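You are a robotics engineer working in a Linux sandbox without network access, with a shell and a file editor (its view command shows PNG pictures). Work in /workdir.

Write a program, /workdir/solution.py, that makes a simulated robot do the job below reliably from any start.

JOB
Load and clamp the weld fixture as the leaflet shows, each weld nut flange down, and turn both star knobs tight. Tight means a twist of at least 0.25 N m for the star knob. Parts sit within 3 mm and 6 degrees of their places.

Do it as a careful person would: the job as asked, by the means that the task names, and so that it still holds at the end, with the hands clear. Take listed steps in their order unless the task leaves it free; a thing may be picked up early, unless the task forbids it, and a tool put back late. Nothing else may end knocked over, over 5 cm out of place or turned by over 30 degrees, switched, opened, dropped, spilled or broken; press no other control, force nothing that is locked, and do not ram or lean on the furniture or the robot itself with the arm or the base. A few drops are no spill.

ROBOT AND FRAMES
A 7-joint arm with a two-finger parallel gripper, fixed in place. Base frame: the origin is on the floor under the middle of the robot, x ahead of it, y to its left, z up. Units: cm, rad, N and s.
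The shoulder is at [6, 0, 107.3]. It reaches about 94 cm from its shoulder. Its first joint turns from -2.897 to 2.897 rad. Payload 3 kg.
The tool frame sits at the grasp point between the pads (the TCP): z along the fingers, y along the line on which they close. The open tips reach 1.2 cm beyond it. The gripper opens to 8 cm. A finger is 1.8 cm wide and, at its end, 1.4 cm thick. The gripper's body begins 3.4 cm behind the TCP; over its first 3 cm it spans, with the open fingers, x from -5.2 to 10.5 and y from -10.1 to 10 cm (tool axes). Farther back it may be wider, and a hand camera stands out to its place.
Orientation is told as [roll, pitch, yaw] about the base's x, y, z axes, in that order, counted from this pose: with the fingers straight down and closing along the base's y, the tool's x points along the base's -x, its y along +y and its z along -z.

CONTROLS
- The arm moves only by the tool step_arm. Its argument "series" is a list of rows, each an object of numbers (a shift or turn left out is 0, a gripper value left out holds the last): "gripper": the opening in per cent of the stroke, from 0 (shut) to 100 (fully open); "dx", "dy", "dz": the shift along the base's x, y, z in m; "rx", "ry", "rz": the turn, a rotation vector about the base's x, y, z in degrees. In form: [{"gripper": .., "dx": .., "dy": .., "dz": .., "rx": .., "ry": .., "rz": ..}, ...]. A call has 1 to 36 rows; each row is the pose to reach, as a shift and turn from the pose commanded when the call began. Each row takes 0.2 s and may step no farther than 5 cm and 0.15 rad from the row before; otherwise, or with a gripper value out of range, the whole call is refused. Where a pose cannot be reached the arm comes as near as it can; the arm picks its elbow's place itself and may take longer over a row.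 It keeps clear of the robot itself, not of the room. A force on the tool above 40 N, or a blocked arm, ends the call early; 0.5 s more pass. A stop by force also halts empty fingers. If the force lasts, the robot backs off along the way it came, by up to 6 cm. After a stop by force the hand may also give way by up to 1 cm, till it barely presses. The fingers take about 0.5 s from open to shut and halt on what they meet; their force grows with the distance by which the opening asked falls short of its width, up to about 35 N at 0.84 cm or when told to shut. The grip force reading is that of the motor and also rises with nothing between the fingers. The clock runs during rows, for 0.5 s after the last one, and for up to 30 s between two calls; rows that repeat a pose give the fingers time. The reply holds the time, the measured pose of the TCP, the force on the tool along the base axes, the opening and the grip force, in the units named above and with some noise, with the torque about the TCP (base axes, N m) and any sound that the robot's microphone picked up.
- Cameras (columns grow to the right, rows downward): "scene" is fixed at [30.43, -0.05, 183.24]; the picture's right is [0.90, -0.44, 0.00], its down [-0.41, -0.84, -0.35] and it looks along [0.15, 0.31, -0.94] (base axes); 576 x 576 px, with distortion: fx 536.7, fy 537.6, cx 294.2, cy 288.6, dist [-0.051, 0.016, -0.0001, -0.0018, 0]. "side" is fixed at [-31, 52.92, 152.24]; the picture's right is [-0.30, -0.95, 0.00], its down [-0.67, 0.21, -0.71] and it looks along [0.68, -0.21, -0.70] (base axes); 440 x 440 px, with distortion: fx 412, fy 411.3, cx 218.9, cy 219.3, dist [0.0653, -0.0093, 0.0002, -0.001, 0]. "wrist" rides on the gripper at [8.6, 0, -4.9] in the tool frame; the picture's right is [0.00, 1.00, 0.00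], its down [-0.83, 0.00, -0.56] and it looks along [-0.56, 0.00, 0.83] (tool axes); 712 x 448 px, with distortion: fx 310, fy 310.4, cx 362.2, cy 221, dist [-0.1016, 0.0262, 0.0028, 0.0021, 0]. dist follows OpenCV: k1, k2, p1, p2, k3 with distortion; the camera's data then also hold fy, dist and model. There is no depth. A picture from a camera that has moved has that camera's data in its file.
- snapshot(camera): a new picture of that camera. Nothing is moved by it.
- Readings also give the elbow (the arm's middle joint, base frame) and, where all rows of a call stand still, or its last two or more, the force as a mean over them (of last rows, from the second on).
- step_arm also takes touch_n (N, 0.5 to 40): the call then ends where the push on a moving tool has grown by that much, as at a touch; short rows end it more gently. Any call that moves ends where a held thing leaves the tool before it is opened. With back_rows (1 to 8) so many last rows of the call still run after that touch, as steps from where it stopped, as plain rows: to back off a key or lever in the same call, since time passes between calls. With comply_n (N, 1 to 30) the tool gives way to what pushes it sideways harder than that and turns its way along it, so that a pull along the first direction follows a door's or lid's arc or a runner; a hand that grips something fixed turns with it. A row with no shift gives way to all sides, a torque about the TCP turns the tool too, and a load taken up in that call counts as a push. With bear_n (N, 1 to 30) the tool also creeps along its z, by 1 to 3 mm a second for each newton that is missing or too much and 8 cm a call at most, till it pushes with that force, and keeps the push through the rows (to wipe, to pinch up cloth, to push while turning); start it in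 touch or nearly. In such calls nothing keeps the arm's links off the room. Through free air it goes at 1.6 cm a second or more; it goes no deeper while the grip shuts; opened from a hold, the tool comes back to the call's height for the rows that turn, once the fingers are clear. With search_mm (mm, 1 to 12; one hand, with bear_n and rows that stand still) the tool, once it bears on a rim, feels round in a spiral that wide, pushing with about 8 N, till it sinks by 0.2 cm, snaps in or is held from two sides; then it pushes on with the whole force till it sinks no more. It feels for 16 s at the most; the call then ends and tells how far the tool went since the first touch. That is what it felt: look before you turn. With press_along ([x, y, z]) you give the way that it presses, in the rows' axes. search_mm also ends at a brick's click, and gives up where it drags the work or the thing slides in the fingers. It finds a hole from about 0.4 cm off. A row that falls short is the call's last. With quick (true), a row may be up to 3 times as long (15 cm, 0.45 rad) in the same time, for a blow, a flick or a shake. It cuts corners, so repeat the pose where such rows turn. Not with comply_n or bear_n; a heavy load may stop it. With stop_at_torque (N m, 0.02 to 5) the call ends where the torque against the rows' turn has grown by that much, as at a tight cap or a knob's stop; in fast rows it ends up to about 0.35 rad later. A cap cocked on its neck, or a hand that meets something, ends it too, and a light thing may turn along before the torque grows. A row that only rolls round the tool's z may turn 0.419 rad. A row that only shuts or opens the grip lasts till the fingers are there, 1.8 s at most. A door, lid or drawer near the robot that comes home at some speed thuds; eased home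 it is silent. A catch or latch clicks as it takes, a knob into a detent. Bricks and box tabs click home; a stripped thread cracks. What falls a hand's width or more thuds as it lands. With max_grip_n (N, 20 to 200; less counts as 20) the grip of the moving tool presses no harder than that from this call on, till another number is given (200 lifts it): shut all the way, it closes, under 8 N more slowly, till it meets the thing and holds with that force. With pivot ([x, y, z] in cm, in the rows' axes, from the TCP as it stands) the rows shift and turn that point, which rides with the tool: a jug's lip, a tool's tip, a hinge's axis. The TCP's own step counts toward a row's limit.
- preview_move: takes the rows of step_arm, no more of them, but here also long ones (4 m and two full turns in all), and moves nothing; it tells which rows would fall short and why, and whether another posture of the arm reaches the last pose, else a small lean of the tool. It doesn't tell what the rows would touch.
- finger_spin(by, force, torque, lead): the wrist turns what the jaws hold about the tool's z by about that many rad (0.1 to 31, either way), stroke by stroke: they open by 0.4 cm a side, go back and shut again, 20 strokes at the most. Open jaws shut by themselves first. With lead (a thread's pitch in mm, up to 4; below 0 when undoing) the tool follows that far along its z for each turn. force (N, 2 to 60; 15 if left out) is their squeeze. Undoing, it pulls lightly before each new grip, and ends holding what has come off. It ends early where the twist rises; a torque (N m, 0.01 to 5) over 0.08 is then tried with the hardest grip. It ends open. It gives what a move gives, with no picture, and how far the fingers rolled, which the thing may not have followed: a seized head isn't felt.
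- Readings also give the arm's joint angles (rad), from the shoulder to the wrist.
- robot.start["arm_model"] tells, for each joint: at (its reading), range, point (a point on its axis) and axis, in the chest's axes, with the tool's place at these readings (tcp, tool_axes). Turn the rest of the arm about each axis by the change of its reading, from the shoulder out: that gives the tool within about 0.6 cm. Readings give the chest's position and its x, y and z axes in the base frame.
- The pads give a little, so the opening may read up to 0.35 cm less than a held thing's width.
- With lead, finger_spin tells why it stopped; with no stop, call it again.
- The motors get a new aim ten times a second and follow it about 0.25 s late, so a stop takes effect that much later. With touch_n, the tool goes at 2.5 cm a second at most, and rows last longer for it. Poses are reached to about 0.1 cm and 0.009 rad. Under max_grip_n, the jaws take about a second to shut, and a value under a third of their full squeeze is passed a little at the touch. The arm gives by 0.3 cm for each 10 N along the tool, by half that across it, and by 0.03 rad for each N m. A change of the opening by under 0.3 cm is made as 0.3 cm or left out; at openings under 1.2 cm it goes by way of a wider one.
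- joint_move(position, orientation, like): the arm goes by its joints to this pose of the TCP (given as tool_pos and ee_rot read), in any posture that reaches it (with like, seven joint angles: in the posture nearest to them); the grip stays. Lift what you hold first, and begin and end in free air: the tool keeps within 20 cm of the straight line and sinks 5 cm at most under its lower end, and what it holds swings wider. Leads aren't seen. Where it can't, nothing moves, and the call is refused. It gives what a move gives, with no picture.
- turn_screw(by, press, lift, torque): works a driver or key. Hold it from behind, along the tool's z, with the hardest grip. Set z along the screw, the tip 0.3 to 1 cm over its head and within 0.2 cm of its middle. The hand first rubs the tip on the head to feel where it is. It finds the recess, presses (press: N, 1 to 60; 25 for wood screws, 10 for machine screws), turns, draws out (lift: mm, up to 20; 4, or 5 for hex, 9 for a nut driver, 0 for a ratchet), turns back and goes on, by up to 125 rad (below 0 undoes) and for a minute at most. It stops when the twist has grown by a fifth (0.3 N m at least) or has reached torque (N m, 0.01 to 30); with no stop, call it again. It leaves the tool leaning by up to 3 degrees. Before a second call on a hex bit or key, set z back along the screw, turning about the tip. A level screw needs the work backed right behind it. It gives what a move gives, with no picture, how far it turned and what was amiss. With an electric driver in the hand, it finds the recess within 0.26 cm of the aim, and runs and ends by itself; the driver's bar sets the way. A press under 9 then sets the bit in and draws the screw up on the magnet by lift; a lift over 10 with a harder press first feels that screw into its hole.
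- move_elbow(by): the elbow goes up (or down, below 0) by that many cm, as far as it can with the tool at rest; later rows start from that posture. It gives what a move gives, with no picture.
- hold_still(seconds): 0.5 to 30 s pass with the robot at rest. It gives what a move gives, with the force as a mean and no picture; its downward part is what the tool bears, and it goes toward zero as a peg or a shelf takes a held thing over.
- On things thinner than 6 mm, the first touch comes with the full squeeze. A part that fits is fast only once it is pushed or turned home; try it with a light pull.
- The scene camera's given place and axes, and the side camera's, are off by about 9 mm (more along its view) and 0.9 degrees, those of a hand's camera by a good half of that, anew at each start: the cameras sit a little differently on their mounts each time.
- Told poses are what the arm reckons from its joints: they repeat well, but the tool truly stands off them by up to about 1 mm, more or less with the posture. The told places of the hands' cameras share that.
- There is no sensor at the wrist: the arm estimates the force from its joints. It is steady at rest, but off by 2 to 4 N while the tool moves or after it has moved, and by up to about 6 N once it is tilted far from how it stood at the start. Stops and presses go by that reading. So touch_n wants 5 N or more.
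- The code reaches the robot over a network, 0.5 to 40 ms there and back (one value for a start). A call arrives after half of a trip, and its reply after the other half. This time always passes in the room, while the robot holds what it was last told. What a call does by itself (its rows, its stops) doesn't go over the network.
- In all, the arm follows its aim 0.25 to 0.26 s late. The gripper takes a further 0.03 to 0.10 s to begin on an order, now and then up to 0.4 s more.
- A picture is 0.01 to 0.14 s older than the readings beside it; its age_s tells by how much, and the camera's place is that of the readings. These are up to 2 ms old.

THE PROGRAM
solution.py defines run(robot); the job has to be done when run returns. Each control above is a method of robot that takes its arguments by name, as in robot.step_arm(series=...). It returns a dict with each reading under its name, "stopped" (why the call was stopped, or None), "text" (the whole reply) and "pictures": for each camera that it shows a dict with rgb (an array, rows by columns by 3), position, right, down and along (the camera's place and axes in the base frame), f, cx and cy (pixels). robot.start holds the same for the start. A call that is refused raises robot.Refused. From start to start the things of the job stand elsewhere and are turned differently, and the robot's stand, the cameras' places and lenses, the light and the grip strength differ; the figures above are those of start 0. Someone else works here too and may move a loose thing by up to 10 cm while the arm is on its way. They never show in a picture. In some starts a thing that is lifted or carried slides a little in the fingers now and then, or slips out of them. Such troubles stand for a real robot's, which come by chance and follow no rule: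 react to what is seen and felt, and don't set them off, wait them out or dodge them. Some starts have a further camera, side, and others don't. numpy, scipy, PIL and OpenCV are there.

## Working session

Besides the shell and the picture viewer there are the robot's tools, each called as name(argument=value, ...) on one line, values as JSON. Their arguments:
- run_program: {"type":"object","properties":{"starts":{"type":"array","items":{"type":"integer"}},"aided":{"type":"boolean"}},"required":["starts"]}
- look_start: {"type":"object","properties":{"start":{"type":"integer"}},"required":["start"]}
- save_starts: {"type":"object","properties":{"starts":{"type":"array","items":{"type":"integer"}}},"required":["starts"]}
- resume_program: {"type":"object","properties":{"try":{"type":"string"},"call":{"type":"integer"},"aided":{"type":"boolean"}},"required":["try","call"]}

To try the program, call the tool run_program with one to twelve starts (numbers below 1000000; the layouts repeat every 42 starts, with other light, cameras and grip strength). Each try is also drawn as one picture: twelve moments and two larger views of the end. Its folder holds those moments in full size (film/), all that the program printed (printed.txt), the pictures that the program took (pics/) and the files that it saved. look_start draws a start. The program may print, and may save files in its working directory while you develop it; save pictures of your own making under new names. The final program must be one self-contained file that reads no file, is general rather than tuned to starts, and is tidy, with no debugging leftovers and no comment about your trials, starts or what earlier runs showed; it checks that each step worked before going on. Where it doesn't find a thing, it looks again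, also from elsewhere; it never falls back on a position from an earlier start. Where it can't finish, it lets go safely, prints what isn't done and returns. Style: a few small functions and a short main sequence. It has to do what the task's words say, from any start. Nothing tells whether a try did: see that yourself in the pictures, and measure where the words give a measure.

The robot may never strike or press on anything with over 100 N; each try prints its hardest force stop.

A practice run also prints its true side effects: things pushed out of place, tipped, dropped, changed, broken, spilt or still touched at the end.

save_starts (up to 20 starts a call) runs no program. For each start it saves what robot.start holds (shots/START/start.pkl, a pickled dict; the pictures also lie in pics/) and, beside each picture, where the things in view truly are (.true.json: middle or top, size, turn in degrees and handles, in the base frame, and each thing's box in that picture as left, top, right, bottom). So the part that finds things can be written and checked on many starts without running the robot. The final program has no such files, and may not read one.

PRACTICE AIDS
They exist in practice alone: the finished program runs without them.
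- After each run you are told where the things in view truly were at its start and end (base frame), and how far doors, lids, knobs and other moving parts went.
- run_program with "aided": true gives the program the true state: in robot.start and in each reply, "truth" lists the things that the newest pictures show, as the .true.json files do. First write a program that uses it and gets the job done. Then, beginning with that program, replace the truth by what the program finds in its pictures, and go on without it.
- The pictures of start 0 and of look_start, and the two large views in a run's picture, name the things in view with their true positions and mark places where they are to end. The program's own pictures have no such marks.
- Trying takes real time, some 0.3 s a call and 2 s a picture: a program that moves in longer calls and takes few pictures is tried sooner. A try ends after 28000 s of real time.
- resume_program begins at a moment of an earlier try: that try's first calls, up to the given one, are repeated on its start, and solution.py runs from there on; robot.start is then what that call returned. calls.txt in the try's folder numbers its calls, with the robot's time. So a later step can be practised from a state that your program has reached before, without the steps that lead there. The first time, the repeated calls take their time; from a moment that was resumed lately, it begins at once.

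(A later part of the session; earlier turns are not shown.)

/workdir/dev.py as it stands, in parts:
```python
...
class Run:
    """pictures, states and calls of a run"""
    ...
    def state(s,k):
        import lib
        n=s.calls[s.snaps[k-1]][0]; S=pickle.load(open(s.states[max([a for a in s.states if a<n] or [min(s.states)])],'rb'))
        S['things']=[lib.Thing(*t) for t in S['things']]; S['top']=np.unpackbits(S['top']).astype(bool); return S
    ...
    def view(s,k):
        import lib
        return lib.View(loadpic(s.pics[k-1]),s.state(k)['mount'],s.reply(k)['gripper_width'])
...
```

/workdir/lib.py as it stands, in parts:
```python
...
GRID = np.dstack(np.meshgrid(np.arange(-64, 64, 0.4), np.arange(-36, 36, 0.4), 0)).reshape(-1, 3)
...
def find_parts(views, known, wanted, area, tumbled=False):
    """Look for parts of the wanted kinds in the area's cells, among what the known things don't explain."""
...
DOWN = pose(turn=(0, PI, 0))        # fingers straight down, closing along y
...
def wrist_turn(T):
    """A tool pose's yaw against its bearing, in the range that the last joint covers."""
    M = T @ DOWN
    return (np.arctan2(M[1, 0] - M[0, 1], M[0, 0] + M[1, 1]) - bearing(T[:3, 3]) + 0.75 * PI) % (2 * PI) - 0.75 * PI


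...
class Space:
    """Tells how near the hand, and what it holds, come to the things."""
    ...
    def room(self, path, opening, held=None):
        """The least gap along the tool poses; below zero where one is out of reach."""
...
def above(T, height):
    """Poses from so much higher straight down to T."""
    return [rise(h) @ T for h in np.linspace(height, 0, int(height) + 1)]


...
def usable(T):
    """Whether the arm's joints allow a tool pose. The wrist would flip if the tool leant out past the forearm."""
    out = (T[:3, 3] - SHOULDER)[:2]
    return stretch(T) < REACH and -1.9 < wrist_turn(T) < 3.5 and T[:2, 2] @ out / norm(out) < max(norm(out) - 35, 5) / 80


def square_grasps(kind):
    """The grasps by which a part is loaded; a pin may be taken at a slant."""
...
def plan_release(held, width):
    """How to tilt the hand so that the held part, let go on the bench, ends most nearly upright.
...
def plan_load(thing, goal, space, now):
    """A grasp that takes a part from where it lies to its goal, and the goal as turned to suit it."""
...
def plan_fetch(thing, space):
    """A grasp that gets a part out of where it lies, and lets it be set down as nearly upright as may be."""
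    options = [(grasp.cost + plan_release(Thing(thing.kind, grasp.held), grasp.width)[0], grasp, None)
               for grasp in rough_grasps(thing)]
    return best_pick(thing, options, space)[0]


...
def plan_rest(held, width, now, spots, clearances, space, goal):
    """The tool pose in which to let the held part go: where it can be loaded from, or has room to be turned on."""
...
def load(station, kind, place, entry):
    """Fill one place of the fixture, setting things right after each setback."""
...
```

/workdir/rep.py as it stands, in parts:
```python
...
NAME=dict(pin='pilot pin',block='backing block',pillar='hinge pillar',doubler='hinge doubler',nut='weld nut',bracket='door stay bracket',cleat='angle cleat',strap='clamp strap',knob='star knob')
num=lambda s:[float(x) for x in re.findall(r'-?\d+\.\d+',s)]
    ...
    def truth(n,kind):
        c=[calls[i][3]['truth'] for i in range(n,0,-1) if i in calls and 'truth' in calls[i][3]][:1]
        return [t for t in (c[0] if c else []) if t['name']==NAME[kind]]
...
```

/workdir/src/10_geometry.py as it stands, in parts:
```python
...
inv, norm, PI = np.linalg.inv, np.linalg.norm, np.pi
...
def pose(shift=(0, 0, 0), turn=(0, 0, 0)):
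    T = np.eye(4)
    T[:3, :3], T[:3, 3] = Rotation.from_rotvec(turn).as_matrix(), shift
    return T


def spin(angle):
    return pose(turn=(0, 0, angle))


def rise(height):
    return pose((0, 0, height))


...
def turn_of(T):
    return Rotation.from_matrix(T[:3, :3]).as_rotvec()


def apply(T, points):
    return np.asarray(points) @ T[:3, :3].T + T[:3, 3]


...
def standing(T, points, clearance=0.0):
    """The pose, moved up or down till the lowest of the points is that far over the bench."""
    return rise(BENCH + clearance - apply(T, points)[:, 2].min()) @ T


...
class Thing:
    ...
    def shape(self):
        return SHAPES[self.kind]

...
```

run_program(starts=[22,23,24,25,27,28,29,30], aided=true)

```text
start 22: the program ran to its end; ended at 846 s after 247 calls; force stops 0; side effects: none; picture: runs/024_start22/film.png
truly, at the start (base frame, cm): backing block middle [22.2, 69.3, 76.0], turned 23.0 degrees; hinge pillar middle [31.0, 30.9, 74.9], turned -51.0 degrees; door stay bracket middle [51.8, 22.9, 75.9], turned 87.0 degrees; pilot pin middle [42.4, 69.2, 76.5], turned 38.0 degrees; hinge doubler middle [10.9, 49.8, 74.7], turned 135.0 degrees; angle cleat middle [62.6, -4.4, 75.2], turned 128.0 degrees; clamp strap middle [50.5, 10.5, 74.6], turned 11.0 degrees; pilot pin middle [14.0, 60.9, 76.5], turned -79.0 degrees; hinge doubler middle [-3.9, 57.1, 74.7], turned -39.0 degrees; angle cleat middle [62.4, 8.3, 75.2], turned -131.0 degrees; clamp strap middle [18.4, 31.0, 74.6], turned -129.0 degrees; weld nut middle [17.3, 64.9, 74.5], turned -8.0 degrees; weld nut middle [4.2, 53.4, 74.5], turned 113.0 degrees; weld nut middle [17.4, 82.8, 74.5], turned -9.0 degrees; weld nut middle [43.9, 63.3, 74.5], turned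 10.0 degrees; star knob middle [61.0, 22.1, 75.0], turned 142.0 degrees
truly, at the end (base frame, cm): backing block middle [40.0, 39.9, 77.4], turned -45.0 degrees; hinge pillar middle [40.0, 39.9, 77.2], turned -45.0 degrees; door stay bracket middle [40.1, 39.9, 79.0], turned -45.0 degrees; pilot pin middle [47.3, 32.6, 78.3], turned 16.0 degrees; hinge doubler middle [35.8, 44.1, 77.8], turned 134.0 degrees; angle cleat middle [33.1, 41.2, 77.7], turned -45.0 degrees; clamp strap middle [50.5, 10.5, 74.6], turned 11.0 degrees; pilot pin middle [32.7, 47.2, 78.3], turned -78.0 degrees; hinge doubler middle [44.0, 35.9, 77.8], turned -45.0 degrees; angle cleat middle [57.0, 17.2, 74.2], turned -179.0 degrees; clamp strap middle [18.4, 31.0, 74.6], turned -129.0 degrees; weld nut middle [34.8, 45.1, 79.0], turned -46.0 degrees; weld nut middle [37.0, 42.9, 79.0], turned 75.0 degrees; weld nut middle [45.2, 34.8, 79.0], turned -46.0 degrees; weld nut middle [43.0, 36.9, 79.0], turned 15.0 degrees; star knob middle [61.0, 22.1, 75.0], turned 142.0 degrees
cleat: the arm was stopped on its way
cleat: there is no free spot on the bench
cleat: there is no free spot on the bench
cleat: there is no free spot on the bench
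cleat: there is no free spot on the bench
cleat: there is no free spot on the bench
cleat: there is no free spot on the bench
cleat: there is no free spot on the bench
cleat: there is no free spot on the bench
cleat: there is no free spot on the bench
cleat: there is no free spot on the bench
cleat: there is no free spot on the bench
cleat: there is no free spot on the bench
cleat: there is no free spot on the bench
cleat: there is no free spot on the bench
cleat: there is no free spot on the bench
cleat: there is no free spot on the bench
Stopped, because a cleat could not be loaded. Not done: cleat, strap, strap, knob, knob.

start 23: the program ran to its end; ended at 1091 s after 472 calls; force stops 0; side effects: none; picture: runs/024_start23/film.png
truly, at the start (base frame, cm): backing block middle [48.8, 53.4, 76.0], turned 37.0 degrees; hinge pillar middle [50.2, 13.0, 74.9], turned -31.0 degrees; door stay bracket middle [88.6, 9.7, 75.9], turned 91.0 degrees; pilot pin middle [27.5, 49.5, 76.5], turned -167.0 degrees; hinge doubler middle [30.9, 28.0, 74.7], turned -32.0 degrees; angle cleat middle [71.0, 17.9, 75.2], turned 19.0 degrees; clamp strap middle [85.1, -5.3, 74.6], turned -37.0 degrees; pilot pin middle [52.2, 49.0, 76.5], turned 1.0 degrees; hinge doubler middle [32.7, 44.4, 74.7], turned 46.0 degrees; angle cleat middle [70.3, -7.0, 75.2], turned 129.0 degrees; clamp strap middle [80.9, 17.3, 74.6], turned -60.0 degrees; weld nut middle [35.2, 59.7, 74.5], turned -6.0 degrees; weld nut middle [22.6, 41.7, 74.5], turned -54.0 degrees; weld nut middle [24.8, 64.5, 74.5], turned -141.0 degrees; weld nut middle [38.1, 36.5, 74.5], turned 7.0 degrees; star knob middle [67.2, -1.0, 75.0], turned 133.0 degrees
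truly, at the end (base frame, cm): backing block middle [54.1, 32.8, 77.4], turned -45.0 degrees; hinge pillar middle [54.1, 32.8, 77.2], turned -45.0 degrees; door stay bracket middle [54.1, 32.8, 79.0], turned -45.0 degrees; pilot pin middle [61.4, 25.6, 78.3], turned 147.0 degrees; hinge doubler middle [58.2, 28.7, 77.8], turned -45.0 degrees; angle cleat middle [47.2, 34.3, 77.7], turned -45.0 degrees; clamp strap middle [85.1, -5.3, 74.6], turned -37.0 degrees; pilot pin middle [46.8, 40.1, 78.3], turned -74.0 degrees; hinge doubler middle [50.0, 36.9, 77.8], turned -45.0 degrees; angle cleat middle [70.0, -6.5, 75.2], turned 115.0 degrees; clamp strap middle [80.9, 17.3, 74.6], turned -60.0 degrees; weld nut middle [59.2, 27.7, 79.0], turned -45.0 degrees; weld nut middle [48.9, 38.1, 79.0], turned -105.0 degrees; weld nut middle [51.1, 35.9, 79.0], turned -165.0 degrees; weld nut middle [57.2, 29.8, 79.0], turned -45.0 degrees; star knob middle [67.2, -1.0, 75.0], turned 133.0 degrees
Stopped, because a cleat could not be loaded. Not done: cleat, strap, strap, knob, knob.

start 24: the program ran to its end; ended at 1025 s after 456 calls; force stops 1, the hardest at 45 N; side effects: none; picture: runs/024_start24/film.png
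truly, at the start (base frame, cm): backing block middle [17.1, 48.8, 76.0], turned -165.0 degrees; hinge pillar middle [50.3, 19.6, 74.9], turned 135.0 degrees; door stay bracket middle [88.2, 9.0, 75.9], turned 14.0 degrees; pilot pin middle [50.3, 67.1, 76.5], turned 110.0 degrees; hinge doubler middle [34.4, 43.0, 74.7], turned 105.0 degrees; angle cleat middle [81.8, 16.2, 75.2], turned -125.0 degrees; clamp strap middle [76.0, 8.3, 74.6], turned -135.0 degrees; pilot pin middle [28.1, 37.8, 76.5], turned -117.0 degrees; hinge doubler middle [25.1, 46.0, 74.7], turned 24.0 degrees; angle cleat middle [67.1, -10.5, 75.2], turned 39.0 degrees; clamp strap middle [83.1, -12.9, 74.6], turned 88.0 degrees; weld nut middle [44.7, 41.4, 74.5], turned 63.0 degrees; weld nut middle [55.2, 44.2, 74.5], turned 112.0 degrees; weld nut middle [51.1, 56.3, 74.5], turned -95.0 degrees; weld nut middle [39.5, 64.2, 74.5], turned 47.0 degrees; star knob middle [69.5, -1.0, 75.0], turned 89.0 degrees
truly, at the end (base frame, cm): backing block middle [61.2, 25.8, 77.4], turned 135.0 degrees; hinge pillar middle [61.1, 25.9, 77.2], turned 135.0 degrees; door stay bracket middle [61.3, 25.8, 79.0], turned -45.0 degrees; pilot pin middle [68.5, 18.6, 78.3], turned 76.0 degrees; hinge doubler middle [57.1, 30.0, 77.8], turned 135.0 degrees; angle cleat middle [62.6, 18.9, 77.7], turned -45.0 degrees; clamp strap middle [54.3, 37.0, 78.8], turned -45.0 degrees; pilot pin middle [53.9, 33.1, 78.3], turned -133.0 degrees; hinge doubler middle [65.3, 21.8, 77.8], turned -45.0 degrees; angle cleat middle [54.3, 27.1, 77.7], turned -45.0 degrees; clamp strap middle [72.3, 18.9, 78.8], turned -45.0 degrees; weld nut middle [56.1, 30.9, 78.9], turned 75.0 degrees; weld nut middle [66.4,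 20.7, 78.9], turned 75.0 degrees; weld nut middle [58.2, 28.9, 78.9], turned -165.0 degrees; weld nut middle [64.2, 22.8, 78.9], turned 15.0 degrees; star knob middle [55.1, 37.8, 80.4], turned 171.0 degrees
doubler: the arm was stopped on its way
nut: the arm was stopped on its way
The fixture is loaded and both knobs are tight.

start 25: the program ran to its end; ended at 1065 s after 480 calls; force stops 0; side effects: none; picture: runs/024_start25/film.png
truly, at the start (base frame, cm): backing block middle [34.1, 81.7, 76.0], turned -106.0 degrees; hinge pillar middle [39.2, 35.8, 74.9], turned -40.0 degrees; door stay bracket middle [71.2, 7.8, 75.9], turned 9.0 degrees; pilot pin middle [49.6, 67.1, 76.5], turned -136.0 degrees; hinge doubler middle [12.5, 54.1, 74.7], turned 161.0 degrees; angle cleat middle [87.0, 30.5, 75.2], turned 25.0 degrees; clamp strap middle [71.0, 16.4, 74.6], turned -144.0 degrees; pilot pin middle [23.3, 66.3, 76.5], turned 117.0 degrees; hinge doubler middle [20.7, 75.6, 74.7], turned 47.0 degrees; angle cleat middle [59.4, 17.9, 75.2], turned 27.0 degrees; clamp strap middle [57.3, 24.6, 74.6], turned 120.0 degrees; weld nut middle [32.4, 53.2, 74.5], turned -66.0 degrees; weld nut middle [41.6, 74.2, 74.5], turned -126.0 degrees; weld nut middle [34.9, 61.9, 74.5], turned 101.0 degrees; weld nut middle [23.2, 58.8, 74.5], turned -14.0 degrees; star knob middle [26.9, 33.5, 75.0], turned 146.0 degrees
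truly, at the end (base frame, cm): backing block middle [50.6, 43.4, 77.4], turned -45.0 degrees; hinge pillar middle [50.6, 43.4, 77.2], turned -45.0 degrees; door stay bracket middle [50.6, 43.4, 79.0], turned -45.0 degrees; pilot pin middle [43.3, 50.7, 78.3], turned 172.0 degrees; hinge doubler middle [46.4, 47.6, 77.8], turned 135.0 degrees; angle cleat middle [51.8, 36.6, 77.7], turned -45.0 degrees; clamp strap middle [61.8, 36.6, 78.8], turned -45.0 degrees; pilot pin middle [57.8, 36.2, 78.3], turned 24.0 degrees; hinge doubler middle [54.6, 39.4, 77.8], turned -45.0 degrees; angle cleat middle [43.6, 44.8, 77.7], turned -46.0 degrees; clamp strap middle [43.6, 54.6, 78.8], turned -45.0 degrees; weld nut middle [45.4, 48.6, 78.9], turned -45.0 degrees; weld nut middle [55.7, 38.3, 78.9], turned -165.0 degrees; weld nut middle [47.5, 46.5, 78.9], turned 15.0 degrees; weld nut middle [53.5, 40.4, 78.9], turned -45.0 degrees; star knob middle [44.5, 55.5, 80.4], turned -48.0 degrees
pin: there is no free way
pin: the arm was stopped on its way
doubler: the doubler is not where it was
The fixture is loaded and both knobs are tight.

start 27: the program ran to its end; ended at 984 s after 395 calls; force stops 0; side effects: none; picture: runs/024_start27/film.png
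truly, at the start (base frame, cm): backing block middle [15.0, 56.2, 76.0], turned 89.0 degrees; hinge pillar middle [35.7, 21.6, 74.9], turned -43.0 degrees; door stay bracket middle [69.1, 35.0, 75.9], turned 91.0 degrees; pilot pin middle [28.0, 39.3, 76.5], turned 152.0 degrees; hinge doubler middle [19.0, 32.8, 74.7], turned 84.0 degrees; angle cleat middle [52.2, 9.9, 75.2], turned 113.0 degrees; clamp strap middle [78.1, 24.4, 74.6], turned -30.0 degrees; pilot pin middle [25.0, 43.8, 76.5], turned 66.0 degrees; hinge doubler middle [22.8, 74.5, 74.7], turned 109.0 degrees; angle cleat middle [62.4, -3.1, 75.2], turned 65.0 degrees; clamp strap middle [70.6, 8.5, 74.6], turned -103.0 degrees; weld nut middle [20.2, 63.9, 74.5], turned -175.0 degrees; weld nut middle [35.6, 30.9, 74.5], turned -15.0 degrees; weld nut middle [6.6, 55.4, 74.5], turned -62.0 degrees; weld nut middle [17.3, 45.8, 74.5], turned -15.0 degrees; star knob middle [64.0, -10.9, 75.0], turned -74.0 degrees
truly, at the end (base frame, cm): backing block middle [47.0, 32.9, 77.4], turned -45.0 degrees; hinge pillar middle [47.0, 32.9, 77.2], turned -45.0 degrees; door stay bracket middle [70.4, 21.9, 75.9], turned 53.0 degrees; pilot pin middle [39.7, 40.2, 78.3], turned 164.0 degrees; hinge doubler middle [42.9, 37.0, 77.8], turned 135.0 degrees; angle cleat middle [52.2, 9.9, 75.2], turned 113.0 degrees; clamp strap middle [78.1, 24.4, 74.6], turned -30.0 degrees; pilot pin middle [54.3, 25.6, 78.3], turned 53.0 degrees; hinge doubler middle [51.1, 28.7, 77.8], turned 136.0 degrees; angle cleat middle [62.4, -3.1, 75.2], turned 65.0 degrees; clamp strap middle [70.6, 8.5, 74.6], turned -103.0 degrees; weld nut middle [50.1, 29.9, 79.0], turned 135.0 degrees; weld nut middle [41.9, 38.1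, 79.0], turned 75.0 degrees; weld nut middle [52.1, 27.7, 79.0], turned -105.0 degrees; weld nut middle [43.9, 35.9, 79.0], turned -45.0 degrees; star knob middle [64.0, -10.9, 75.0], turned -74.0 degrees
bracket: the bracket is not where it was
Stopped, because a bracket could not be loaded. Not done: bracket, cleat, cleat, strap, strap, knob, knob.

start 28: the program ran to its end; ended at 1207 s after 543 calls; force stops 0; side effects: none; picture: runs/024_start28/film.png
truly, at the start (base frame, cm): backing block middle [16.8, 64.6, 76.0], turned -34.0 degrees; hinge pillar middle [35.5, 34.4, 74.9], turned -41.0 degrees; door stay bracket middle [63.1, 31.4, 75.9], turned -112.0 degrees; pilot pin middle [42.3, 64.6, 76.5], turned -58.0 degrees; hinge doubler middle [28.5, 61.8, 74.7], turned -159.0 degrees; angle cleat middle [60.0, 49.4, 75.2], turned -76.0 degrees; clamp strap middle [81.6, 19.8, 74.6], turned -178.0 degrees; pilot pin middle [3.7, 63.3, 76.5], turned 137.0 degrees; hinge doubler middle [10.8, 74.8, 74.7], turned -88.0 degrees; angle cleat middle [70.0, 23.6, 75.2], turned -102.0 degrees; clamp strap middle [68.4, 16.9, 74.6], turned -125.0 degrees; weld nut middle [27.9, 31.2, 74.5], turned -61.0 degrees; weld nut middle [19.7, 55.8, 74.5], turned -78.0 degrees; weld nut middle [25.0, 74.7, 74.5], turned -29.0 degrees; weld nut middle [29.9, 81.4, 74.5], turned 111.0 degrees; star knob middle [42.4, 38.3, 75.0], turned 123.0 degrees
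truly, at the end (base frame, cm): backing block middle [47.0, 47.1, 77.4], turned -45.0 degrees; hinge pillar middle [47.0, 47.1, 77.2], turned -45.0 degrees; door stay bracket middle [46.9, 47.1, 79.0], turned -45.0 degrees; pilot pin middle [54.3, 39.8, 78.3], turned -106.0 degrees; hinge doubler middle [42.9, 51.2, 77.8], turned 135.0 degrees; angle cleat middle [48.4, 40.1, 77.7], turned -45.0 degrees; clamp strap middle [58.2, 40.2, 78.8], turned -45.0 degrees; pilot pin middle [39.7, 54.4, 78.3], turned 91.0 degrees; hinge doubler middle [51.1, 43.0, 77.8], turned -45.0 degrees; angle cleat middle [40.2, 48.4, 77.7], turned -45.0 degrees; clamp strap middle [40.1, 58.3, 78.8], turned -45.0 degrees; weld nut middle [43.9, 50.1, 78.9], turned -45.0 degrees; weld nut middle [41.8, 52.2, 78.9], turned -105.0 degrees; weld nut middle [50.1, 44.0, 78.9], turned -45.0 degrees; weld nut middle [52.1, 41.9, 78.9], turned 76.0 degrees; star knob middle [59.0, 40.9, 80.4], turned 174.0 degrees
pin: the pin didn't come up
pin: the grip missed the pin
knob: the arm was stopped on its way
The fixture is loaded and both knobs are tight.

start 29: the program ran to its end; ended at 945 s after 430 calls; force stops 0; side effects: none; picture: runs/024_start29/film.png
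truly, at the start (base frame, cm): backing block middle [70.6, 43.2, 76.0], turned 64.0 degrees; hinge pillar middle [44.7, 10.5, 74.9], turned 72.0 degrees; door stay bracket middle [57.0, -26.5, 75.9], turned 75.0 degrees; pilot pin middle [56.7, 31.9, 76.5], turned -74.0 degrees; hinge doubler middle [47.7, 32.7, 74.7], turned 143.0 degrees; angle cleat middle [50.5, -27.2, 75.2], turned 72.0 degrees; clamp strap middle [46.5, -38.8, 74.6], turned -21.0 degrees; pilot pin middle [55.9, 17.9, 76.5], turned -113.0 degrees; hinge doubler middle [45.3, 42.6, 74.7], turned 149.0 degrees; angle cleat middle [66.4, -30.9, 75.2], turned 106.0 degrees; clamp strap middle [36.4, -36.6, 74.6], turned -48.0 degrees; weld nut middle [66.6, 8.3, 74.5], turned 110.0 degrees; weld nut middle [60.7, 31.0, 74.5], turned 87.0 degrees; weld nut middle [71.9, 27.7, 74.5], turned -45.0 degrees; weld nut middle [34.8, 16.7, 74.5], turned 99.0 degrees; star knob middle [42.3, -26.3, 75.0], turned -85.0 degrees
truly, at the end (base frame, cm): backing block middle [56.5, -5.0, 77.4], turned 89.0 degrees; hinge pillar middle [56.5, -4.9, 77.2], turned 90.0 degrees; door stay bracket middle [56.5, -5.0, 79.0], turned -90.0 degrees; pilot pin middle [56.5, -15.3, 78.3], turned -105.0 degrees; hinge doubler middle [56.6, 0.7, 77.8], turned 90.0 degrees; angle cleat middle [52.6, 0.9, 77.7], turned -90.0 degrees; clamp strap middle [59.6, 7.8, 78.8], turned -90.0 degrees; pilot pin middle [56.5, 5.3, 78.3], turned -101.0 degrees; hinge doubler middle [56.5, -10.7, 77.8], turned 90.0 degrees; angle cleat middle [52.6, -10.8, 77.7], turned -90.0 degrees; clamp strap middle [59.4, -17.8, 78.8], turned -90.0 degrees; weld nut middle [56.5, -12.2, 78.9], turned 90.0 degrees; weld nut middle [56.5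, -0.7, 78.9], turned 30.0 degrees; weld nut middle [56.5, -9.3, 78.9], turned -89.0 degrees; weld nut middle [56.5, 2.4, 78.9], turned 89.0 degrees; star knob middle [60.7, 7.8, 80.4], turned -98.0 degrees
The fixture is loaded and both knobs are tight.

start 30: the program ran to its end; ended at 910 s after 424 calls; force stops 0; side effects: none; picture: runs/024_start30/film.png
truly, at the start (base frame, cm): backing block middle [32.3, 57.2, 76.0], turned 49.0 degrees; hinge pillar middle [43.8, 24.1, 74.9], turned -39.0 degrees; door stay bracket middle [74.7, 18.2, 75.9], turned -112.0 degrees; pilot pin middle [27.4, 46.4, 76.5], turned -26.0 degrees; hinge doubler middle [34.6, 49.4, 74.7], turned 40.0 degrees; angle cleat middle [62.3, 4.0, 75.2], turned 11.0 degrees; clamp strap middle [78.9, 26.0, 74.6], turned 119.0 degrees; pilot pin middle [51.1, 68.1, 76.5], turned 171.0 degrees; hinge doubler middle [14.7, 59.0, 74.7], turned -72.0 degrees; angle cleat middle [88.6, 14.1, 75.2], turned -125.0 degrees; clamp strap middle [81.9, 3.3, 74.6], turned 26.0 degrees; weld nut middle [31.1, 75.9, 74.5], turned 134.0 degrees; weld nut middle [45.4, 73.3, 74.5], turned 11.0 degrees; weld nut middle [40.3, 40.3, 74.5], turned -67.0 degrees; weld nut middle [21.1, 47.4, 74.5], turned -118.0 degrees; star knob middle [55.9, 7.8, 75.0], turned -175.0 degrees
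truly, at the end (base frame, cm): backing block middle [57.6, 36.5, 77.4], turned -45.0 degrees; hinge pillar middle [57.6, 36.5, 77.2], turned -45.0 degrees; door stay bracket middle [57.6, 36.5, 79.0], turned -45.0 degrees; pilot pin middle [50.3, 43.7, 78.3], turned -14.0 degrees; hinge doubler middle [53.4, 40.5, 77.8], turned -45.0 degrees; angle cleat middle [50.8, 37.8, 77.7], turned -45.0 degrees; clamp strap middle [50.7, 47.7, 78.8], turned -45.0 degrees; pilot pin middle [64.9, 29.2, 78.3], turned 95.0 degrees; hinge doubler middle [61.7, 32.3, 77.8], turned -45.0 degrees; angle cleat middle [59.0, 29.6, 77.7], turned -45.0 degrees; clamp strap middle [68.8, 29.5, 78.8], turned -45.0 degrees; weld nut middle [62.8, 31.2, 78.9], turned 135.0 degrees; weld nut middle [60.7, 33.4, 78.9], turned 15.0 degrees; weld nut middle [52.4, 41.6, 78.9], turned -165.0 degrees; weld nut middle [54.5, 39.4, 78.9], turned -165.0 degrees; star knob middle [51.5, 48.4, 80.4], turned -73.0 degrees
The fixture is loaded and both knobs are tight.
```

```bash
cd /workdir && python rep.py 024 | cut -c1-620; grep -h "stopped on its way" runs/024*/log.txt | cut -c1-220
```

```text
## runs/024_start22 243/61 Stopped, because a cleat could not be loaded. Not done: cleat, strap, 

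 40/15 pin: [16]refit 0.1 s0.49;
 182/50 bracket: [52]inhand 0.49 slid [-0.06, 0.01, 0.05, -1.03, 0.52];
 194/53 cleat: [54]refit 0.1 s0.47; [54]! the arm was stopped on its way @28,-6,10; [57]saw cleat 0.59 @28,-4,0.2 t144 m0;
 221/60 cleat: [60]fetch up-0.8 c0.7; [61]! there is no free spot on the bench @29,-5,7; [61]! there is no free spot on the bench @29,-5,11; [61]! there is no free spot on the bench @29,-4,11;
## runs/024_start23 471/124 Stopped, because a cleat could not be loaded. Not done: cleat, strap, 

 173/50 bracket: [56]inhand 0.18 slid [-0.09, 0.01, 0.29, -1.78, 0.5];
## runs/024_start24 455/83 The fixture is loaded and both knobs are tight.

 87/27 doubler: [28]! the arm was stopped on its way @-18,-6,10; [33]inhand 0.46 slid [-0.04, 0.01, -0.03, -1.34, 0.5];
 147/43 nut: [44]! the arm was stopped on its way @-24,-2,5;
 172/50 bracket: [56]inhand 0.15 slid [-0.07, -0.01, 0.36, -0.95, 0.55];
 351/76 knob: [77]grip 3.33/3.62; [80]saw knob 0.87 @29,-12,1.0 t0 m0 WRONG e45.18 t0;
## runs/024_start25 478/93 The fixture is loaded and both knobs are tight.

 28/12 pin: [12]! there is no free way @30,-14,24;
 47/18 pin: [19]! the arm was stopped on its way @-19,-2,12; [22](no 0.42); [22](no 0.02); [22](no 0.07); [22](no 0.03); [22](no 0.02); [22](no 0.08); [22]MISSING ['pin']; [25]saw pin 0.75 @-26,1,1.2 t72 m0; [25]fetch up0.3 c0.6;
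 93/32 block: [38]inhand 0.42 slid [0.11, 0.01, 0.11, -1.1, 0.75];
 132/42 doubler: [43]refit 0.8 s0.04; [43]! the doubler is not where it was @-34,-19,7;
 152/49 doubler: [51]inhand 0.23 slid [-0.13, -0.01, -0.1, -0.18, 0.75];
 175/55 nut: [57]inhand 0.4 slid [0.02, -0.01, 0.34, -0.12, 0.88];
 197/61 nut: [67]inhand 0.4 slid [0.03, -0.01, 0.31, -0.33, 0.86];
 246/74 cleat: [74]fetch up1.0 c1.6; [75]refit 0.4 s0.67;
## runs/024_start27 394/106 Stopped, because a bracket could not be loaded. Not done: bracket, cle

 100/30 nut: [32]inhand 0.61 slid [0.04, 0.02, 0.12, 0.18, 0.93];
 144/42 bracket: [47]refit 0.8 s0.01; [47]! the bracket is not where it was @16,14,7;
## runs/024_start28 541/106 The fixture is loaded and both knobs are tight.

 30/12 pin: [13]! the pin didn't come up @-16,9,8; [16]saw pin 0.48 @-20,7,1.0 t108 m0 WRONG e0.40 t100;
 57/19 pin: [19]fetch up-0.3 c0.8; [20]grip 0.0/1.14; [20]! the grip missed the pin @-22,10,3; [23]saw pin 0.47 @-20,9,0.9 t100 m0 WRONG e0.35 t100; [23]fetch up-0.2 c0.5; [24]refit 0.0 s0.42; [24]grip 1.12/1.94; [27]saw pin 0.62 @-42,-16,1.0 t98 m0; [27]fetch up-0.1 c0.6; [31]saw pin 0.75 @-36,-20,2.5 t0 m0;
 194/55 nut: [59]MISSING ['nut'] true[26.2, 64.9, 74.5] t0;
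 280/78 strap: [80]inhand 0.27 slid [0.01, 0.01, 0.29, -0.22, 0.8];
 291/81 strap: [83]inhand 0.24 slid [-0.0, 0.0, 0.25, -0.63, 0.81];
 390/87 knob: [92]! the arm was stopped on its way @13,4,10; [95]saw knob 0.82 @8,5,2.8 t168 m0; [95]fetch up-1.0 c1.4; [99]saw knob 0.81 @26,1,1.7 t90 m0; [99]fetch up0.0 c0.5; [105]inhand 0.49 slid [0.01, -0.0, 0.11, -1.22, 0.68];
## runs/024_start29 429/75 The fixture is loaded and both knobs are tight.

 66/21 pillar: [23]inhand 0.35 slid [0.11, 0.05, 0.07, 0.08, 0.47];
 177/50 bracket: [56]inhand 0.46 slid [0.04, 0.03, 0.07, -0.71, 0.51];
## runs/024_start30 423/75 The fixture is loaded and both knobs are tight.

201/54 SETBACK the arm was stopped on its way 443.90 [28.08 -6.08 9.76] 0.00 stopped in row 4: the held thing left the tool; the commanded pose is now the measured one
93/28 SETBACK the arm was stopped on its way 193.30 [-17.60 -5.68 9.95] 0.00 stopped in row 7: the held thing left the tool; the commanded pose is now the measured one
153/44 SETBACK the arm was stopped on its way 311.10 [-24.00 -2.42 4.81] 0.00 stopped in row 6: the held thing left the tool; the commanded pose is now the measured one
53/19 SETBACK the arm was stopped on its way 117.10 [-18.86 -2.07 11.59] 0.00 stopped in row 6: the held thing left the tool; the commanded pose is now the measured one
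411/92 SETBACK the arm was stopped on its way 895.90 [12.62 4.03 10.05] 0.00 stopped in row 14: the held thing left the tool; the commanded pose is now the measured one
```

```bash
cd /workdir && for s in 23 27; do grep -E "=====|fetch|set down" runs/024_start$s/log.txt | tail -32 | head -12 | cut -c1-170; done; sed -n '/351\/76/,/=====.*[0-9] knob/p' runs/024_start24/log.txt | head -12 | cut -c1-200; python - <<'E'
import pickle
for i,n,k,o in pickle.load(open('runs/024_start24/calls.pkl','rb')):
    if o.get('stopped') and 'force' in o['stopped'] and 'touch' not in o['stopped']: print(i,o['stopped'],o['wrist_force'])
E
```

```text
213/60 fetch cleat [39.66 -16.78 0.01] 1.00 0.26 [0.08 -0.00 -1.00]
220/61 set down [40.00 -15.20 2.02] [0.10 0.00 -1.00] 2.10 [0.02 0.02 0.04] 
229/64 fetch cleat [39.09 -16.47 0.01] 1.00 0.26 [0.08 -0.00 -1.00]
236/65 set down [40.00 -15.20 2.07] [0.10 0.00 -1.00] 2.10 [-0.02 0.01 0.01] 
246/68 fetch cleat [39.07 -16.52 0.01] 1.00 0.26 [0.08 -0.00 -1.00]
253/69 set down [40.00 -15.20 1.97] [0.10 0.00 -1.00] 2.10 [0.06 -0.01 0.01] 
262/72 fetch cleat [39.06 -16.50 -0.02] 1.00 0.26 [0.08 -0.00 -1.00]
269/73 set down [40.00 -15.20 2.06] [0.10 0.00 -1.00] 2.10 [0.05 0.01 0.02] 
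278/76 fetch cleat [39.08 -16.45 -0.00] 1.00 0.26 [0.08 -0.00 -1.00]
285/77 set down [40.00 -15.20 2.05] [0.10 0.00 -1.00] 2.10 [0.03 -0.00 -0.02] 
294/80 fetch cleat [39.08 -16.49 -0.01] 1.00 0.26 [0.08 -0.00 -1.00]
301/81 set down [40.00 -15.20 2.04] [0.10 0.00 -1.00] 2.10 [-0.03 -0.00 0.03] 
133/39 ===== nut [7.30 0.00 4.38] t 275.60 q [0.89 0.34 -0.28 2.29 0.17 0.54 -1.87]
144/42 ===== bracket [0.00 0.00 3.03] t 294.50 q [0.82 0.35 -0.26 2.26 0.18 0.55 -1.94]
144/42 fetch bracket [14.13 17.03 0.01] 1.00 0.45 [-0.14 -0.00 -0.99]
151/43 set down [14.40 12.00 2.79] [-0.10 0.00 -1.00] 0.52 [0.05 -0.05 0.04] 
169/50 fetch bracket [20.09 9.14 -0.01] 1.00 0.17 [-0.10 -0.00 -1.00]
176/51 set down [24.00 8.80 1.90] [-0.10 0.00 -1.00] 2.17 [0.08 -0.00 -0.01] 
186/54 fetch bracket [24.17 8.77 -0.06] 1.00 0.17 [-0.10 -0.01 -1.00]
193/55 set down [24.00 8.80 1.84] [-0.10 0.00 -1.00] 2.17 [-0.01 0.01 0.02] 
202/58 fetch bracket [24.19 8.78 -0.04] 1.00 0.17 [-0.10 -0.00 -1.00]
209/59 set down [24.00 8.80 1.83] [-0.10 0.00 -1.00] 2.17 [0.02 -0.03 0.02] 
218/62 fetch bracket [24.17 8.79 -0.03] 1.00 0.17 [-0.10 -0.00 -1.00]
225/63 set down [24.00 8.80 1.81] [-0.10 0.00 -1.00] 2.17 [0.00 -0.02 -0.01] 
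351/76 check [0.02 0.00 0.02] [-0.33 -0.15 12.99] 0.77
351/76 ===== knob [12.80 4.20 5.33] t 781.10 q [0.52 0.50 0.15 1.95 -0.12 0.70 -0.98]
351/76 fetch knob [41.05 0.84 -0.03] 1.00 0.29 [0.30 0.00 -0.95]
353/77 refit [0.02 0.05 0.02] [0.03 0.01 0.09] 0.72 lean 0.30
355/77 grip 3.33 3.62 19.30
358/77 set down [28.80 -12.00 1.65] [0.30 0.00 -0.96] 3.05 [0.04 -0.03 0.05] 
367/80 seed red [29.13 -11.82 0.60] knob 0.87 [73.34 -3.18 75.01] 0.05
367/80 review [73.37 -3.12 75.10] missing []
369/81 refit [0.00 0.02 0.01] [0.00 0.01 -0.26] 0.85 lean 0.00
371/81 grip 3.30 3.40 20.00
374/82 inhand [-0.02 0.01 -0.03] 0.69 [-0.04 0.01 -0.03] -0.32 0.68 [0.00 0.00 0.93]
374/82 fixture [-0.08 0.01 -0.02] room 0.77
38 stopped in row 23: the force on the tool changed by as much as was asked; the commanded pose now lies on the row's line, as far along as the tool got [-0.6, 0.6, 1.0]
50 stopped in row 30: the force on the tool changed by as much as was asked; the commanded pose now lies on the row's line, as far along as the tool got [-0.3, 1.5, 0.3]
62 stopped in row 31: the force on the tool changed by as much as was asked; the commanded pose now lies on the row's line, as far along as the tool got [-0.8, 1.1, -1.0]
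73 stopped in row 27: the force on the tool changed by as much as was asked; the commanded pose now lies on the row's line, as far along as the tool got [-1.6, 2.8, -0.4]
84 stopped in row 25: the force on the tool changed by as much as was asked; the commanded pose now lies on the row's line, as far along as the tool got [-0.1, 0.5, 1.6]
110 stopped in row 19: the force on the tool changed by as much as was asked; the commanded pose now lies on the row's line, as far along as the tool got [-1.5, -0.8, 2.6]
122 stopped in row 18: the force on the tool changed by as much as was asked; the commanded pose now lies on the row's line, as far along as the tool got [-1.2, 0.5, 2.7]
133 stopped in row 19: the force on the tool changed by as much as was asked; the commanded pose now lies on the row's line, as far along as the tool got [-2.1, 0.4, 1.0]
144 stopped in row 19: the force on the tool changed by as much as was asked; the commanded pose now lies on the row's line, as far along as the tool got [-1.5, 1.6, 2.3]
169 stopped in row 19: the force on the tool changed by as much as was asked; the commanded pose now lies on the row's line, as far along as the tool got [0.6, 2.7, 0.7]
179 stopped in row 11: the force on the tool changed by as much as was asked; the commanded pose now lies on the row's line, as far along as the tool got [0.1, 1.2, 1.0]
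196 stopped in row 26: the force on the tool changed by as much as was asked; the commanded pose now lies on the row's line, as far along as the tool got [-1.9, 0.3, 0.7]
208 stopped in row 22: the force on the tool changed by as much as was asked; the commanded pose now lies on the row's line, as far along as the tool got [-2.4, -0.2, -0.4]
236 stopped in row 27: the force on the tool changed by as much as was asked; the commanded pose now lies on the row's line, as far along as the tool got [0.0, 0.6, 1.0]
247 stopped in row 11: the force on the tool changed by as much as was asked; the commanded pose now lies on the row's line, as far along as the tool got [-0.6, 0.5, 2.3]
259 stopped in row 11: the force on the tool changed by as much as was asked; the commanded pose now lies on the row's line, as far along as the tool got [0.6, 1.9, -2.2]
271 stopped in row 12: the force on the tool changed by as much as was asked; the commanded pose now lies on the row's line, as far along as the tool got [0.5, 1.3, 2.2]
344 stopped in row 13: the force on the tool passed its limit at 45 N (the readings are from after the stop); the commanded pose is now the measured one [-1.1, 6.6, 1.1]
375 stopped in row 11: the force on the tool changed by as much as was asked; the commanded pose now lies on the row's line, as far along as the tool got [-2.8, 0.8, 3.3]
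```

```bash
cd /workdir && grep -E "seed|review" runs/024_start27/log.txt | tail -4; grep -E "seed|review" runs/024_start23/log.txt | tail -4; python - <<'E'
from tfind import *
for r,kind,place,at in (('024_start27','bracket',(0,0,3.03),(24.17,8.79)),('024_start23','cleat',(5.8,-4,2.43),(39.08,-16.5))):
    R=Run(r); k=len(R.snaps); S=R.state(k); T=S['things']; F=T[0].pose
    u=[t for t in R.truth(k) if t['name']==NAME[kind]]; print(u)
    th=[t for t in T if t.kind==kind and t.loose][0]; T.remove(th)
    u=min(u,key=lambda u:norm(apply(inv(F),u['centre'])[:2]-at))
    for yaw in np.arange(0,6.28,.4):
        t=Thing(kind,pose((*apply(F,(*at,0))[:2],74),(0,0,yaw))); g,_=plan_load(t,F@pose(place),Space(T),pose((50,0,90))@DOWN)
        print(round(np.degrees(yaw)),g is not None,end='; ')
E
```

```text
378/102 seed brass [24.29 9.02 0.60] bracket 0.72 [70.28 22.10 75.86] 0.17
378/102 review [70.25 22.21 75.91] missing []
394/106 seed brass [24.20 8.93 0.60] bracket 0.70 [70.26 22.00 75.86] 0.08
394/106 review [70.20 22.07 75.90] missing []
455/120 seed steel [39.23 -16.34 0.60] cleat 0.81 [69.93 -6.59 75.20] 0.02
455/120 review [69.97 -6.56 75.25] missing []
471/124 seed steel [39.11 -16.34 0.60] cleat 0.81 [69.89 -6.56 75.19] 0.02
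471/124 review [69.94 -6.51 75.21] missing []
[{'name': 'door stay bracket', 'centre': [70.4, 21.9, 75.9], 'size': [3.4, 4.2, 3.9], 'yaw': 53.0, 'tilt': 0, 'foot_top_z': [74.0, 77.8]}]
0 True; 23 True; 46 True; 69 True; 92 True; 115 True; 138 True; 160 True; 183 True; 206 True; 229 True; 252 True; 275 True; 298 True; 321 True; 344 True; [{'name': 'angle cleat', 'centre': [47.2, 34.3, 77.7], 'size': [3.6, 3.4, 2.4], 'yaw': -45.0, 'tilt': 0, 'foot_top_z': [76.5, 78.9]}, {'name': 'angle cleat', 'centre': [70.0, -6.5, 75.2], 'size': [3.6, 3.4, 2.4], 'yaw': 115.0, 'tilt': 0, 'foot_top_z': [74.0, 76.4]}]
0 True; 23 True; 46 True; 69 True; 92 True; 115 False; 138 False; 160 True; 183 True; 206 True; 229 True; 252 True; 275 False; 298 False; 321 True; 344 True; 
```

```bash
cd /workdir && python - <<'E'
from tfind import *
for r,kind,place in (('024_start27','bracket',(0,0,3.03)),('024_start23','cleat',(5.8,-4,2.43))):
    R=Run(r); k=len(R.snaps); S=R.state(k); T=S['things']; F=T[0].pose
    th=[t for t in T if t.kind==kind and t.loose][0]; T.remove(th)
    p=np.array(num([l for l in R.log if ' review ' in l][-1])[:3])
    views=[R.view(j) for j in (k-2,k-1,k)]
    t=find_parts(views,T,[kind],S['top']&(norm((apply(F,GRID)-p)[:,:2],axis=1)<22),True)[0]
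    print(kind,t.pose[:3,3],np.degrees(turn_of(t.pose)))
    sp=Space(T); goal=F@pose(place)
    for g in square_grasps(kind):
        pick=t.pose@g.tool; put=goal@g.tool
        print(g.width,round(g.opening,2),'pick',usable(pick),round(wrist_turn(pick),2),round(sp.room(above(pick,5),g.opening),2),'self',round(Space([t]).room(above(pick,5),g.opening),2),'put',usable(put),round(wrist_turn(put),2),round(sp.room(above(put,5),g.width+.3),2))
    g=plan_fetch(t,sp); print(plan_release(Thing(kind,g.held),g.width))
E
```

```text
bracket [70.26050658 22.00606816 73.95707947] [ 6.98930713e-02 -4.66307147e-02  5.37711787e+01]
4.16 5.36 pick True 0.61 0.07 self 0.6 put True -1.46 0.45
4.16 4.76 pick True 0.61 0.07 self 0.3 put True -1.46 0.45
4.16 5.36 pick False 3.75 0.07 self 0.6 put True 1.68 0.45
4.16 4.76 pick False 3.75 0.07 self 0.3 put True 1.68 0.45
3.4 4.6 pick True -0.96 0.07 self 0.6 put True 3.25 0.0
3.4 4.0 pick True -0.96 0.07 self 0.3 put True 3.25 0.0
3.4 4.6 pick True 2.18 0.76 self 0.6 put True 0.11 0.0
3.4 4.0 pick True 2.18 0.76 self 0.3 put True 0.11 0.0
(np.float64(0.035382240961145756), array([-0.09983342,  0.        , -0.99500417]), array([ 0., -0.,  1.]))
cleat [69.95486674 -6.52731665 73.99314765] [-1.01184604e-02  2.28851585e-02  1.14174365e+02]
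3.6 4.8 pick True 0.52 0.0 self 0.6 put True 3.45 0.33
3.6 4.2 pick True 0.52 0.0 self 0.3 put True 3.45 0.33
3.6 4.8 pick False 3.66 0.0 self 0.6 put True 0.31 0.33
3.6 4.2 pick False 3.66 0.0 self 0.3 put True 0.31 0.33
(np.float64(0.04660450695756936), array([ 0.09983342,  0.        , -0.99500417]), array([0., 0., 1.]))
```

```bash
cd /workdir && cat > /tmp/t.py <<'E'
from tfind import *
r,kind,place='024_start23','cleat',(5.8,-4,2.43)
R=Run(r); k=len(R.snaps); S=R.state(k); T=S['things']; F=T[0].pose
th=[t for t in T if t.kind==kind and t.loose][0]; T.remove(th)
t=Thing(kind,pose((69.95,-6.53,74),(0,0,np.radians(114.2)))); sp=Space(T); goal=F@pose(place)
for o in T:
    if norm(o.middle-t.middle)<20: print(o.kind,apply(inv(F),o.middle).round(1),[round(Space([o]).room(above(t.pose@g.tool,5),g.opening),2) for g in square_grasps(kind)])
g=plan_fetch(t,sp); held=Thing(kind,g.held); print(g.width,g.opening,(t.pose@g.tool).round(2))
Tr=plan_rest(held,g.width,rise(5)@t.pose@g.tool,apply(F,[(40,-15.2,0)]),np.array([4.]),sp,goal); print(Tr.round(2)); P=Tr@held.pose; print(P[:3,3],np.degrees(turn_of(P)))
for a in (0,-.3,.3):
    t2=Thing(kind,pose(Tr[:3,3])@spin(a)@pose(-Tr[:3,3])@standing(P,t.shape.corners)); print(t2.pose[:3,3],plan_load(t2,goal,sp,Tr)[0] is not None)
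E
PYTHONPATH=. python /tmp/t.py
```

```text
Traceback (most recent call last):
  File "/tmp/t.py", line 1, in <module>
    from tfind import *
  File "/workdir/tfind.py", line 2, in <module>
    import sys,re,time,glob,lib
  File "/workdir/lib.py", line 11, in <module>
    import cv2
ModuleNotFoundError: No module named 'cv2'
```

```bash
cd /workdir && python - < /tmp/t.py
```

```text
strap [48.9 -5.1  0.6] [np.float64(0.9), np.float64(0.9), np.float64(0.9), np.float64(0.9)]
knob [39.5 -3.9  1. ] [np.float64(0.9), np.float64(0.9), np.float64(0.9), np.float64(0.9)]
knob [ 33.2 -14.7   1.1] [np.float64(0.0), np.float64(0.0), np.float64(0.0), np.float64(0.0)]
0.22000000000000994 0.9200000000000146 [[ 4.100e-01 -9.100e-01  3.000e-02  7.149e+01]
 [-9.100e-01 -4.100e-01 -8.000e-02 -6.320e+00]
 [ 8.000e-02  0.000e+00 -1.000e+00  7.602e+01]
 [ 0.000e+00  0.000e+00  0.000e+00  1.000e+00]]
[[ 4.100e-01 -9.100e-01  4.000e-02  7.157e+01]
 [-9.000e-01 -4.200e-01 -9.000e-02 -6.260e+00]
 [ 1.000e-01  0.000e+00 -1.000e+00  7.605e+01]
 [ 0.000e+00  0.000e+00  0.000e+00  1.000e+00]]
[70.05147115 -6.51223008 74.02942311] [ -0.93660491   0.60138718 114.58861099]
[70.05147115 -6.51223008 74.02942311] False
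[70.04478458 -6.05088157 74.02942311] True
[70.19419688 -6.95099713 74.02942311] False/workdir/lib.py:811: RuntimeWarning: invalid value encountered in divide
  x, lean = np.cross(UP, y) / np.hypot(*y[:2]), rng.uniform(-0.6, 1)
```

```bash
cd /workdir && grep -E "stroke" runs/024_start24/log.txt | cut -c1-190; python - <<'E'
import pickle,numpy as np
for i,n,k,o in pickle.load(open('runs/024_start24/calls.pkl','rb')):
    if 338<=i<=349 and n!='snapshot': print(i,n,len(k.get('series',[])),{a:b for a,b in k.items() if a!='series'},o['tool_pos'],o['ee_rot'],o['wrist_force'],o['ft_torque'],o['gripper_width'],(o['stopped'] or '')[:60])
E
grep -h stroke runs/024_start{25,28,29,30}/log.txt | grep -v "stroke 0" | cut -c1-150
```

```text
272/75 stroke 0 2.09 [-0.07 0.03 0.73] [-3.90 1.10 2.50] [0.00 0.00 0.08] 3.33 
344/75 stroke 18 1.40 [0.54 1.73 0.09] [-1.10 6.60 1.10] [0.08 -0.04 -0.01] 2.83 stopped in row 13: the force on the tool passed its limit at
348/75 stroke 19 0.52 [-0.14 0.35 -0.04] [-1.80 2.60 -0.40] [0.06 -0.23 0.22] 3.63 stopped in row 5: the torque grew by the amount asked; the c
376/82 stroke 0 2.10 [-0.13 0.02 0.73] [-3.10 -0.40 1.30] [-0.16 -0.16 0.09] 3.30 
448/82 stroke 18 0.50 [-0.11 0.05 0.00] [-1.50 2.50 2.30] [-0.12 -0.10 -0.04] 3.32 stopped in row 5: the torque grew by the amount asked; the c
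452/82 stroke 19 0.07 [-0.11 0.06 0.00] [-2.10 1.90 1.10] [0.04 -0.34 -0.38] 3.32 stopped in row 3: the torque grew by the amount asked; the c
338 step_arm 17 {} [55.04, 37.93, 81.41] [0.0, -0.002, 2.583] [-0.5, 2.2, 1.4] [-0.09, -0.12, -0.07] 4.63 
339 step_arm 1 {'max_grip_n': 30} [54.92, 37.93, 81.39] [0.002, -0.002, 2.581] [-0.4, 1.5, 2.1] [-0.06, 0.02, -0.06] 3.33 
340 step_arm 17 {'stop_at_torque': 0.6} [55.18, 37.92, 81.32] [0.002, -0.002, 0.492] [-0.2, 1.6, 1.5] [-0.13, -0.16, 0.26] 3.33 
341 step_arm 1 {'max_grip_n': 200} [55.2, 37.91, 81.38] [0.002, -0.002, 0.492] [-0.7, 0.8, 0.0] [-0.08, -0.14, 0.01] 4.63 
342 step_arm 17 {} [54.92, 37.96, 81.37] [0.0, 0.002, 2.59] [0.3, 0.5, 2.7] [0.1, 0.03, 0.1] 4.63 
343 step_arm 1 {'max_grip_n': 30} [54.92, 37.91, 81.35] [0.0, 0.002, 2.585] [0.5, 1.4, 2.1] [0.04, 0.1, 0.15] 3.33 
344 step_arm 17 {'stop_at_torque': 0.6} [55.71, 39.59, 81.46] [-0.004, -0.031, 1.191] [-1.1, 6.6, 1.1] [0.08, -0.04, -0.01] 2.83 stopped in row 13: the force on the tool passed its limit at
345 step_arm 1 {'max_grip_n': 200} [55.74, 39.56, 81.49] [-0.005, -0.031, 1.194] [-1.5, 1.9, 1.9] [-0.2, -0.3, 0.06] 4.62 
346 step_arm 9 {} [55.05, 37.96, 81.36] [0.002, 0.009, 2.239] [-0.1, 0.5, 0.7] [-0.01, 0.09, -0.05] 4.62 
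347 step_arm 1 {'max_grip_n': 30} [55.01, 37.94, 81.36] [0.002, 0.007, 2.237] [-0.6, 1.2, 0.8] [0.18, -0.2, -0.08] 3.72 
348 step_arm 17 {'stop_at_torque': 0.6} [55.0, 38.27, 81.33] [-0.002, 0.002, 1.721] [-1.8, 2.6, -0.4] [0.06, -0.23, 0.22] 3.63 stopped in row 5: the torque grew by the amount asked; the c
349 step_arm 1 {'max_grip_n': 200} [54.94, 38.16, 81.34] [-0.002, 0.002, 1.721] [-0.9, 1.1, -0.5] [-0.05, 0.01, 0.1] 4.31 
383/89 stroke 19 0.42 [-0.03 0.01 0.15] [-1.70 -3.90 1.30] [0.03 -0.08 -0.46] 3.32 stopped in row 4: the torque grew by the amount asked; the c
387/89 stroke 20 0.06 [-0.04 0.01 0.06] [-1.60 1.20 1.10] [0.41 -0.37 -0.47] 3.32 stopped in row 2: the torque grew by the amount asked; the c
471/92 stroke 18 0.54 [-0.01 -0.00 0.06] [0.10 0.70 0.20] [-0.05 0.11 -0.44] 3.30 stopped in row 5: the torque grew by the amount asked; the c
475/92 stroke 19 0.06 [-0.05 0.00 0.01] [-0.40 1.40 0.90] [-0.40 -0.16 -0.43] 3.32 stopped in row 2: the torque grew by the amount asked; the c
383/86 stroke 18 0.57 [-0.01 -0.03 -0.01] [0.90 -0.40 1.10] [0.07 0.11 -0.46] 3.31 stopped in row 6: the torque grew by the amount asked; the c
387/86 stroke 19 0.04 [0.03 -0.02 0.01] [-0.50 -2.60 1.10] [0.00 0.11 -0.51] 3.31 stopped in row 2: the torque grew by the amount asked; the c
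533/105 stroke 18 0.54 [-0.00 -0.03 0.08] [0.60 1.10 -0.80] [0.31 -0.19 -0.27] 3.31 stopped in row 5: the torque grew by the amount asked; the c
537/105 stroke 19 0.03 [-0.03 -0.01 0.05] [-0.40 0.00 0.40] [0.59 -0.13 -0.34] 3.31 stopped in row 2: the torque grew by the amount asked; the c
334/71 stroke 19 0.36 [-0.07 -0.13 0.02] [0.30 1.30 -0.40] [-0.05 -0.02 -0.38] 3.31 stopped in row 4: the torque grew by the amount asked; the c
338/71 stroke 20 0.23 [-0.08 -0.13 0.02] [0.00 1.90 -1.10] [-0.17 0.12 -0.73] 3.31 stopped in row 3: the torque grew by the amount asked; the c
422/74 stroke 18 0.56 [-0.03 -0.00 0.02] [0.30 0.60 -0.20] [-0.24 -0.05 -0.45] 3.31 stopped in row 5: the torque grew by the amount asked; the c
426/74 stroke 19 0.04 [-0.03 -0.11 -0.01] [2.50 1.70 1.10] [-0.43 0.24 -0.33] 3.31 stopped in row 2: the torque grew by the amount asked; the c
328/71 stroke 18 0.62 [-0.01 -0.09 0.08] [-1.90 -0.10 2.70] [-0.33 0.02 -0.47] 3.30 stopped in row 6: the torque grew by the amount asked; the c
332/71 stroke 19 0.08 [0.08 -0.06 -0.05] [-0.30 1.60 1.60] [-0.59 0.04 -0.39] 3.33 stopped in row 3: the torque grew by the amount asked; the c
416/74 stroke 18 0.49 [0.03 -0.07 0.01] [-2.80 -0.40 3.40] [-0.28 0.07 -0.22] 3.30 stopped in row 5: the torque grew by the amount asked; the c
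420/74 stroke 19 0.06 [0.01 -0.10 0.06] [0.80 1.10 1.20] [-0.27 0.38 -0.39] 3.30 stopped in row 2: the torque grew by the amount asked; the c
```

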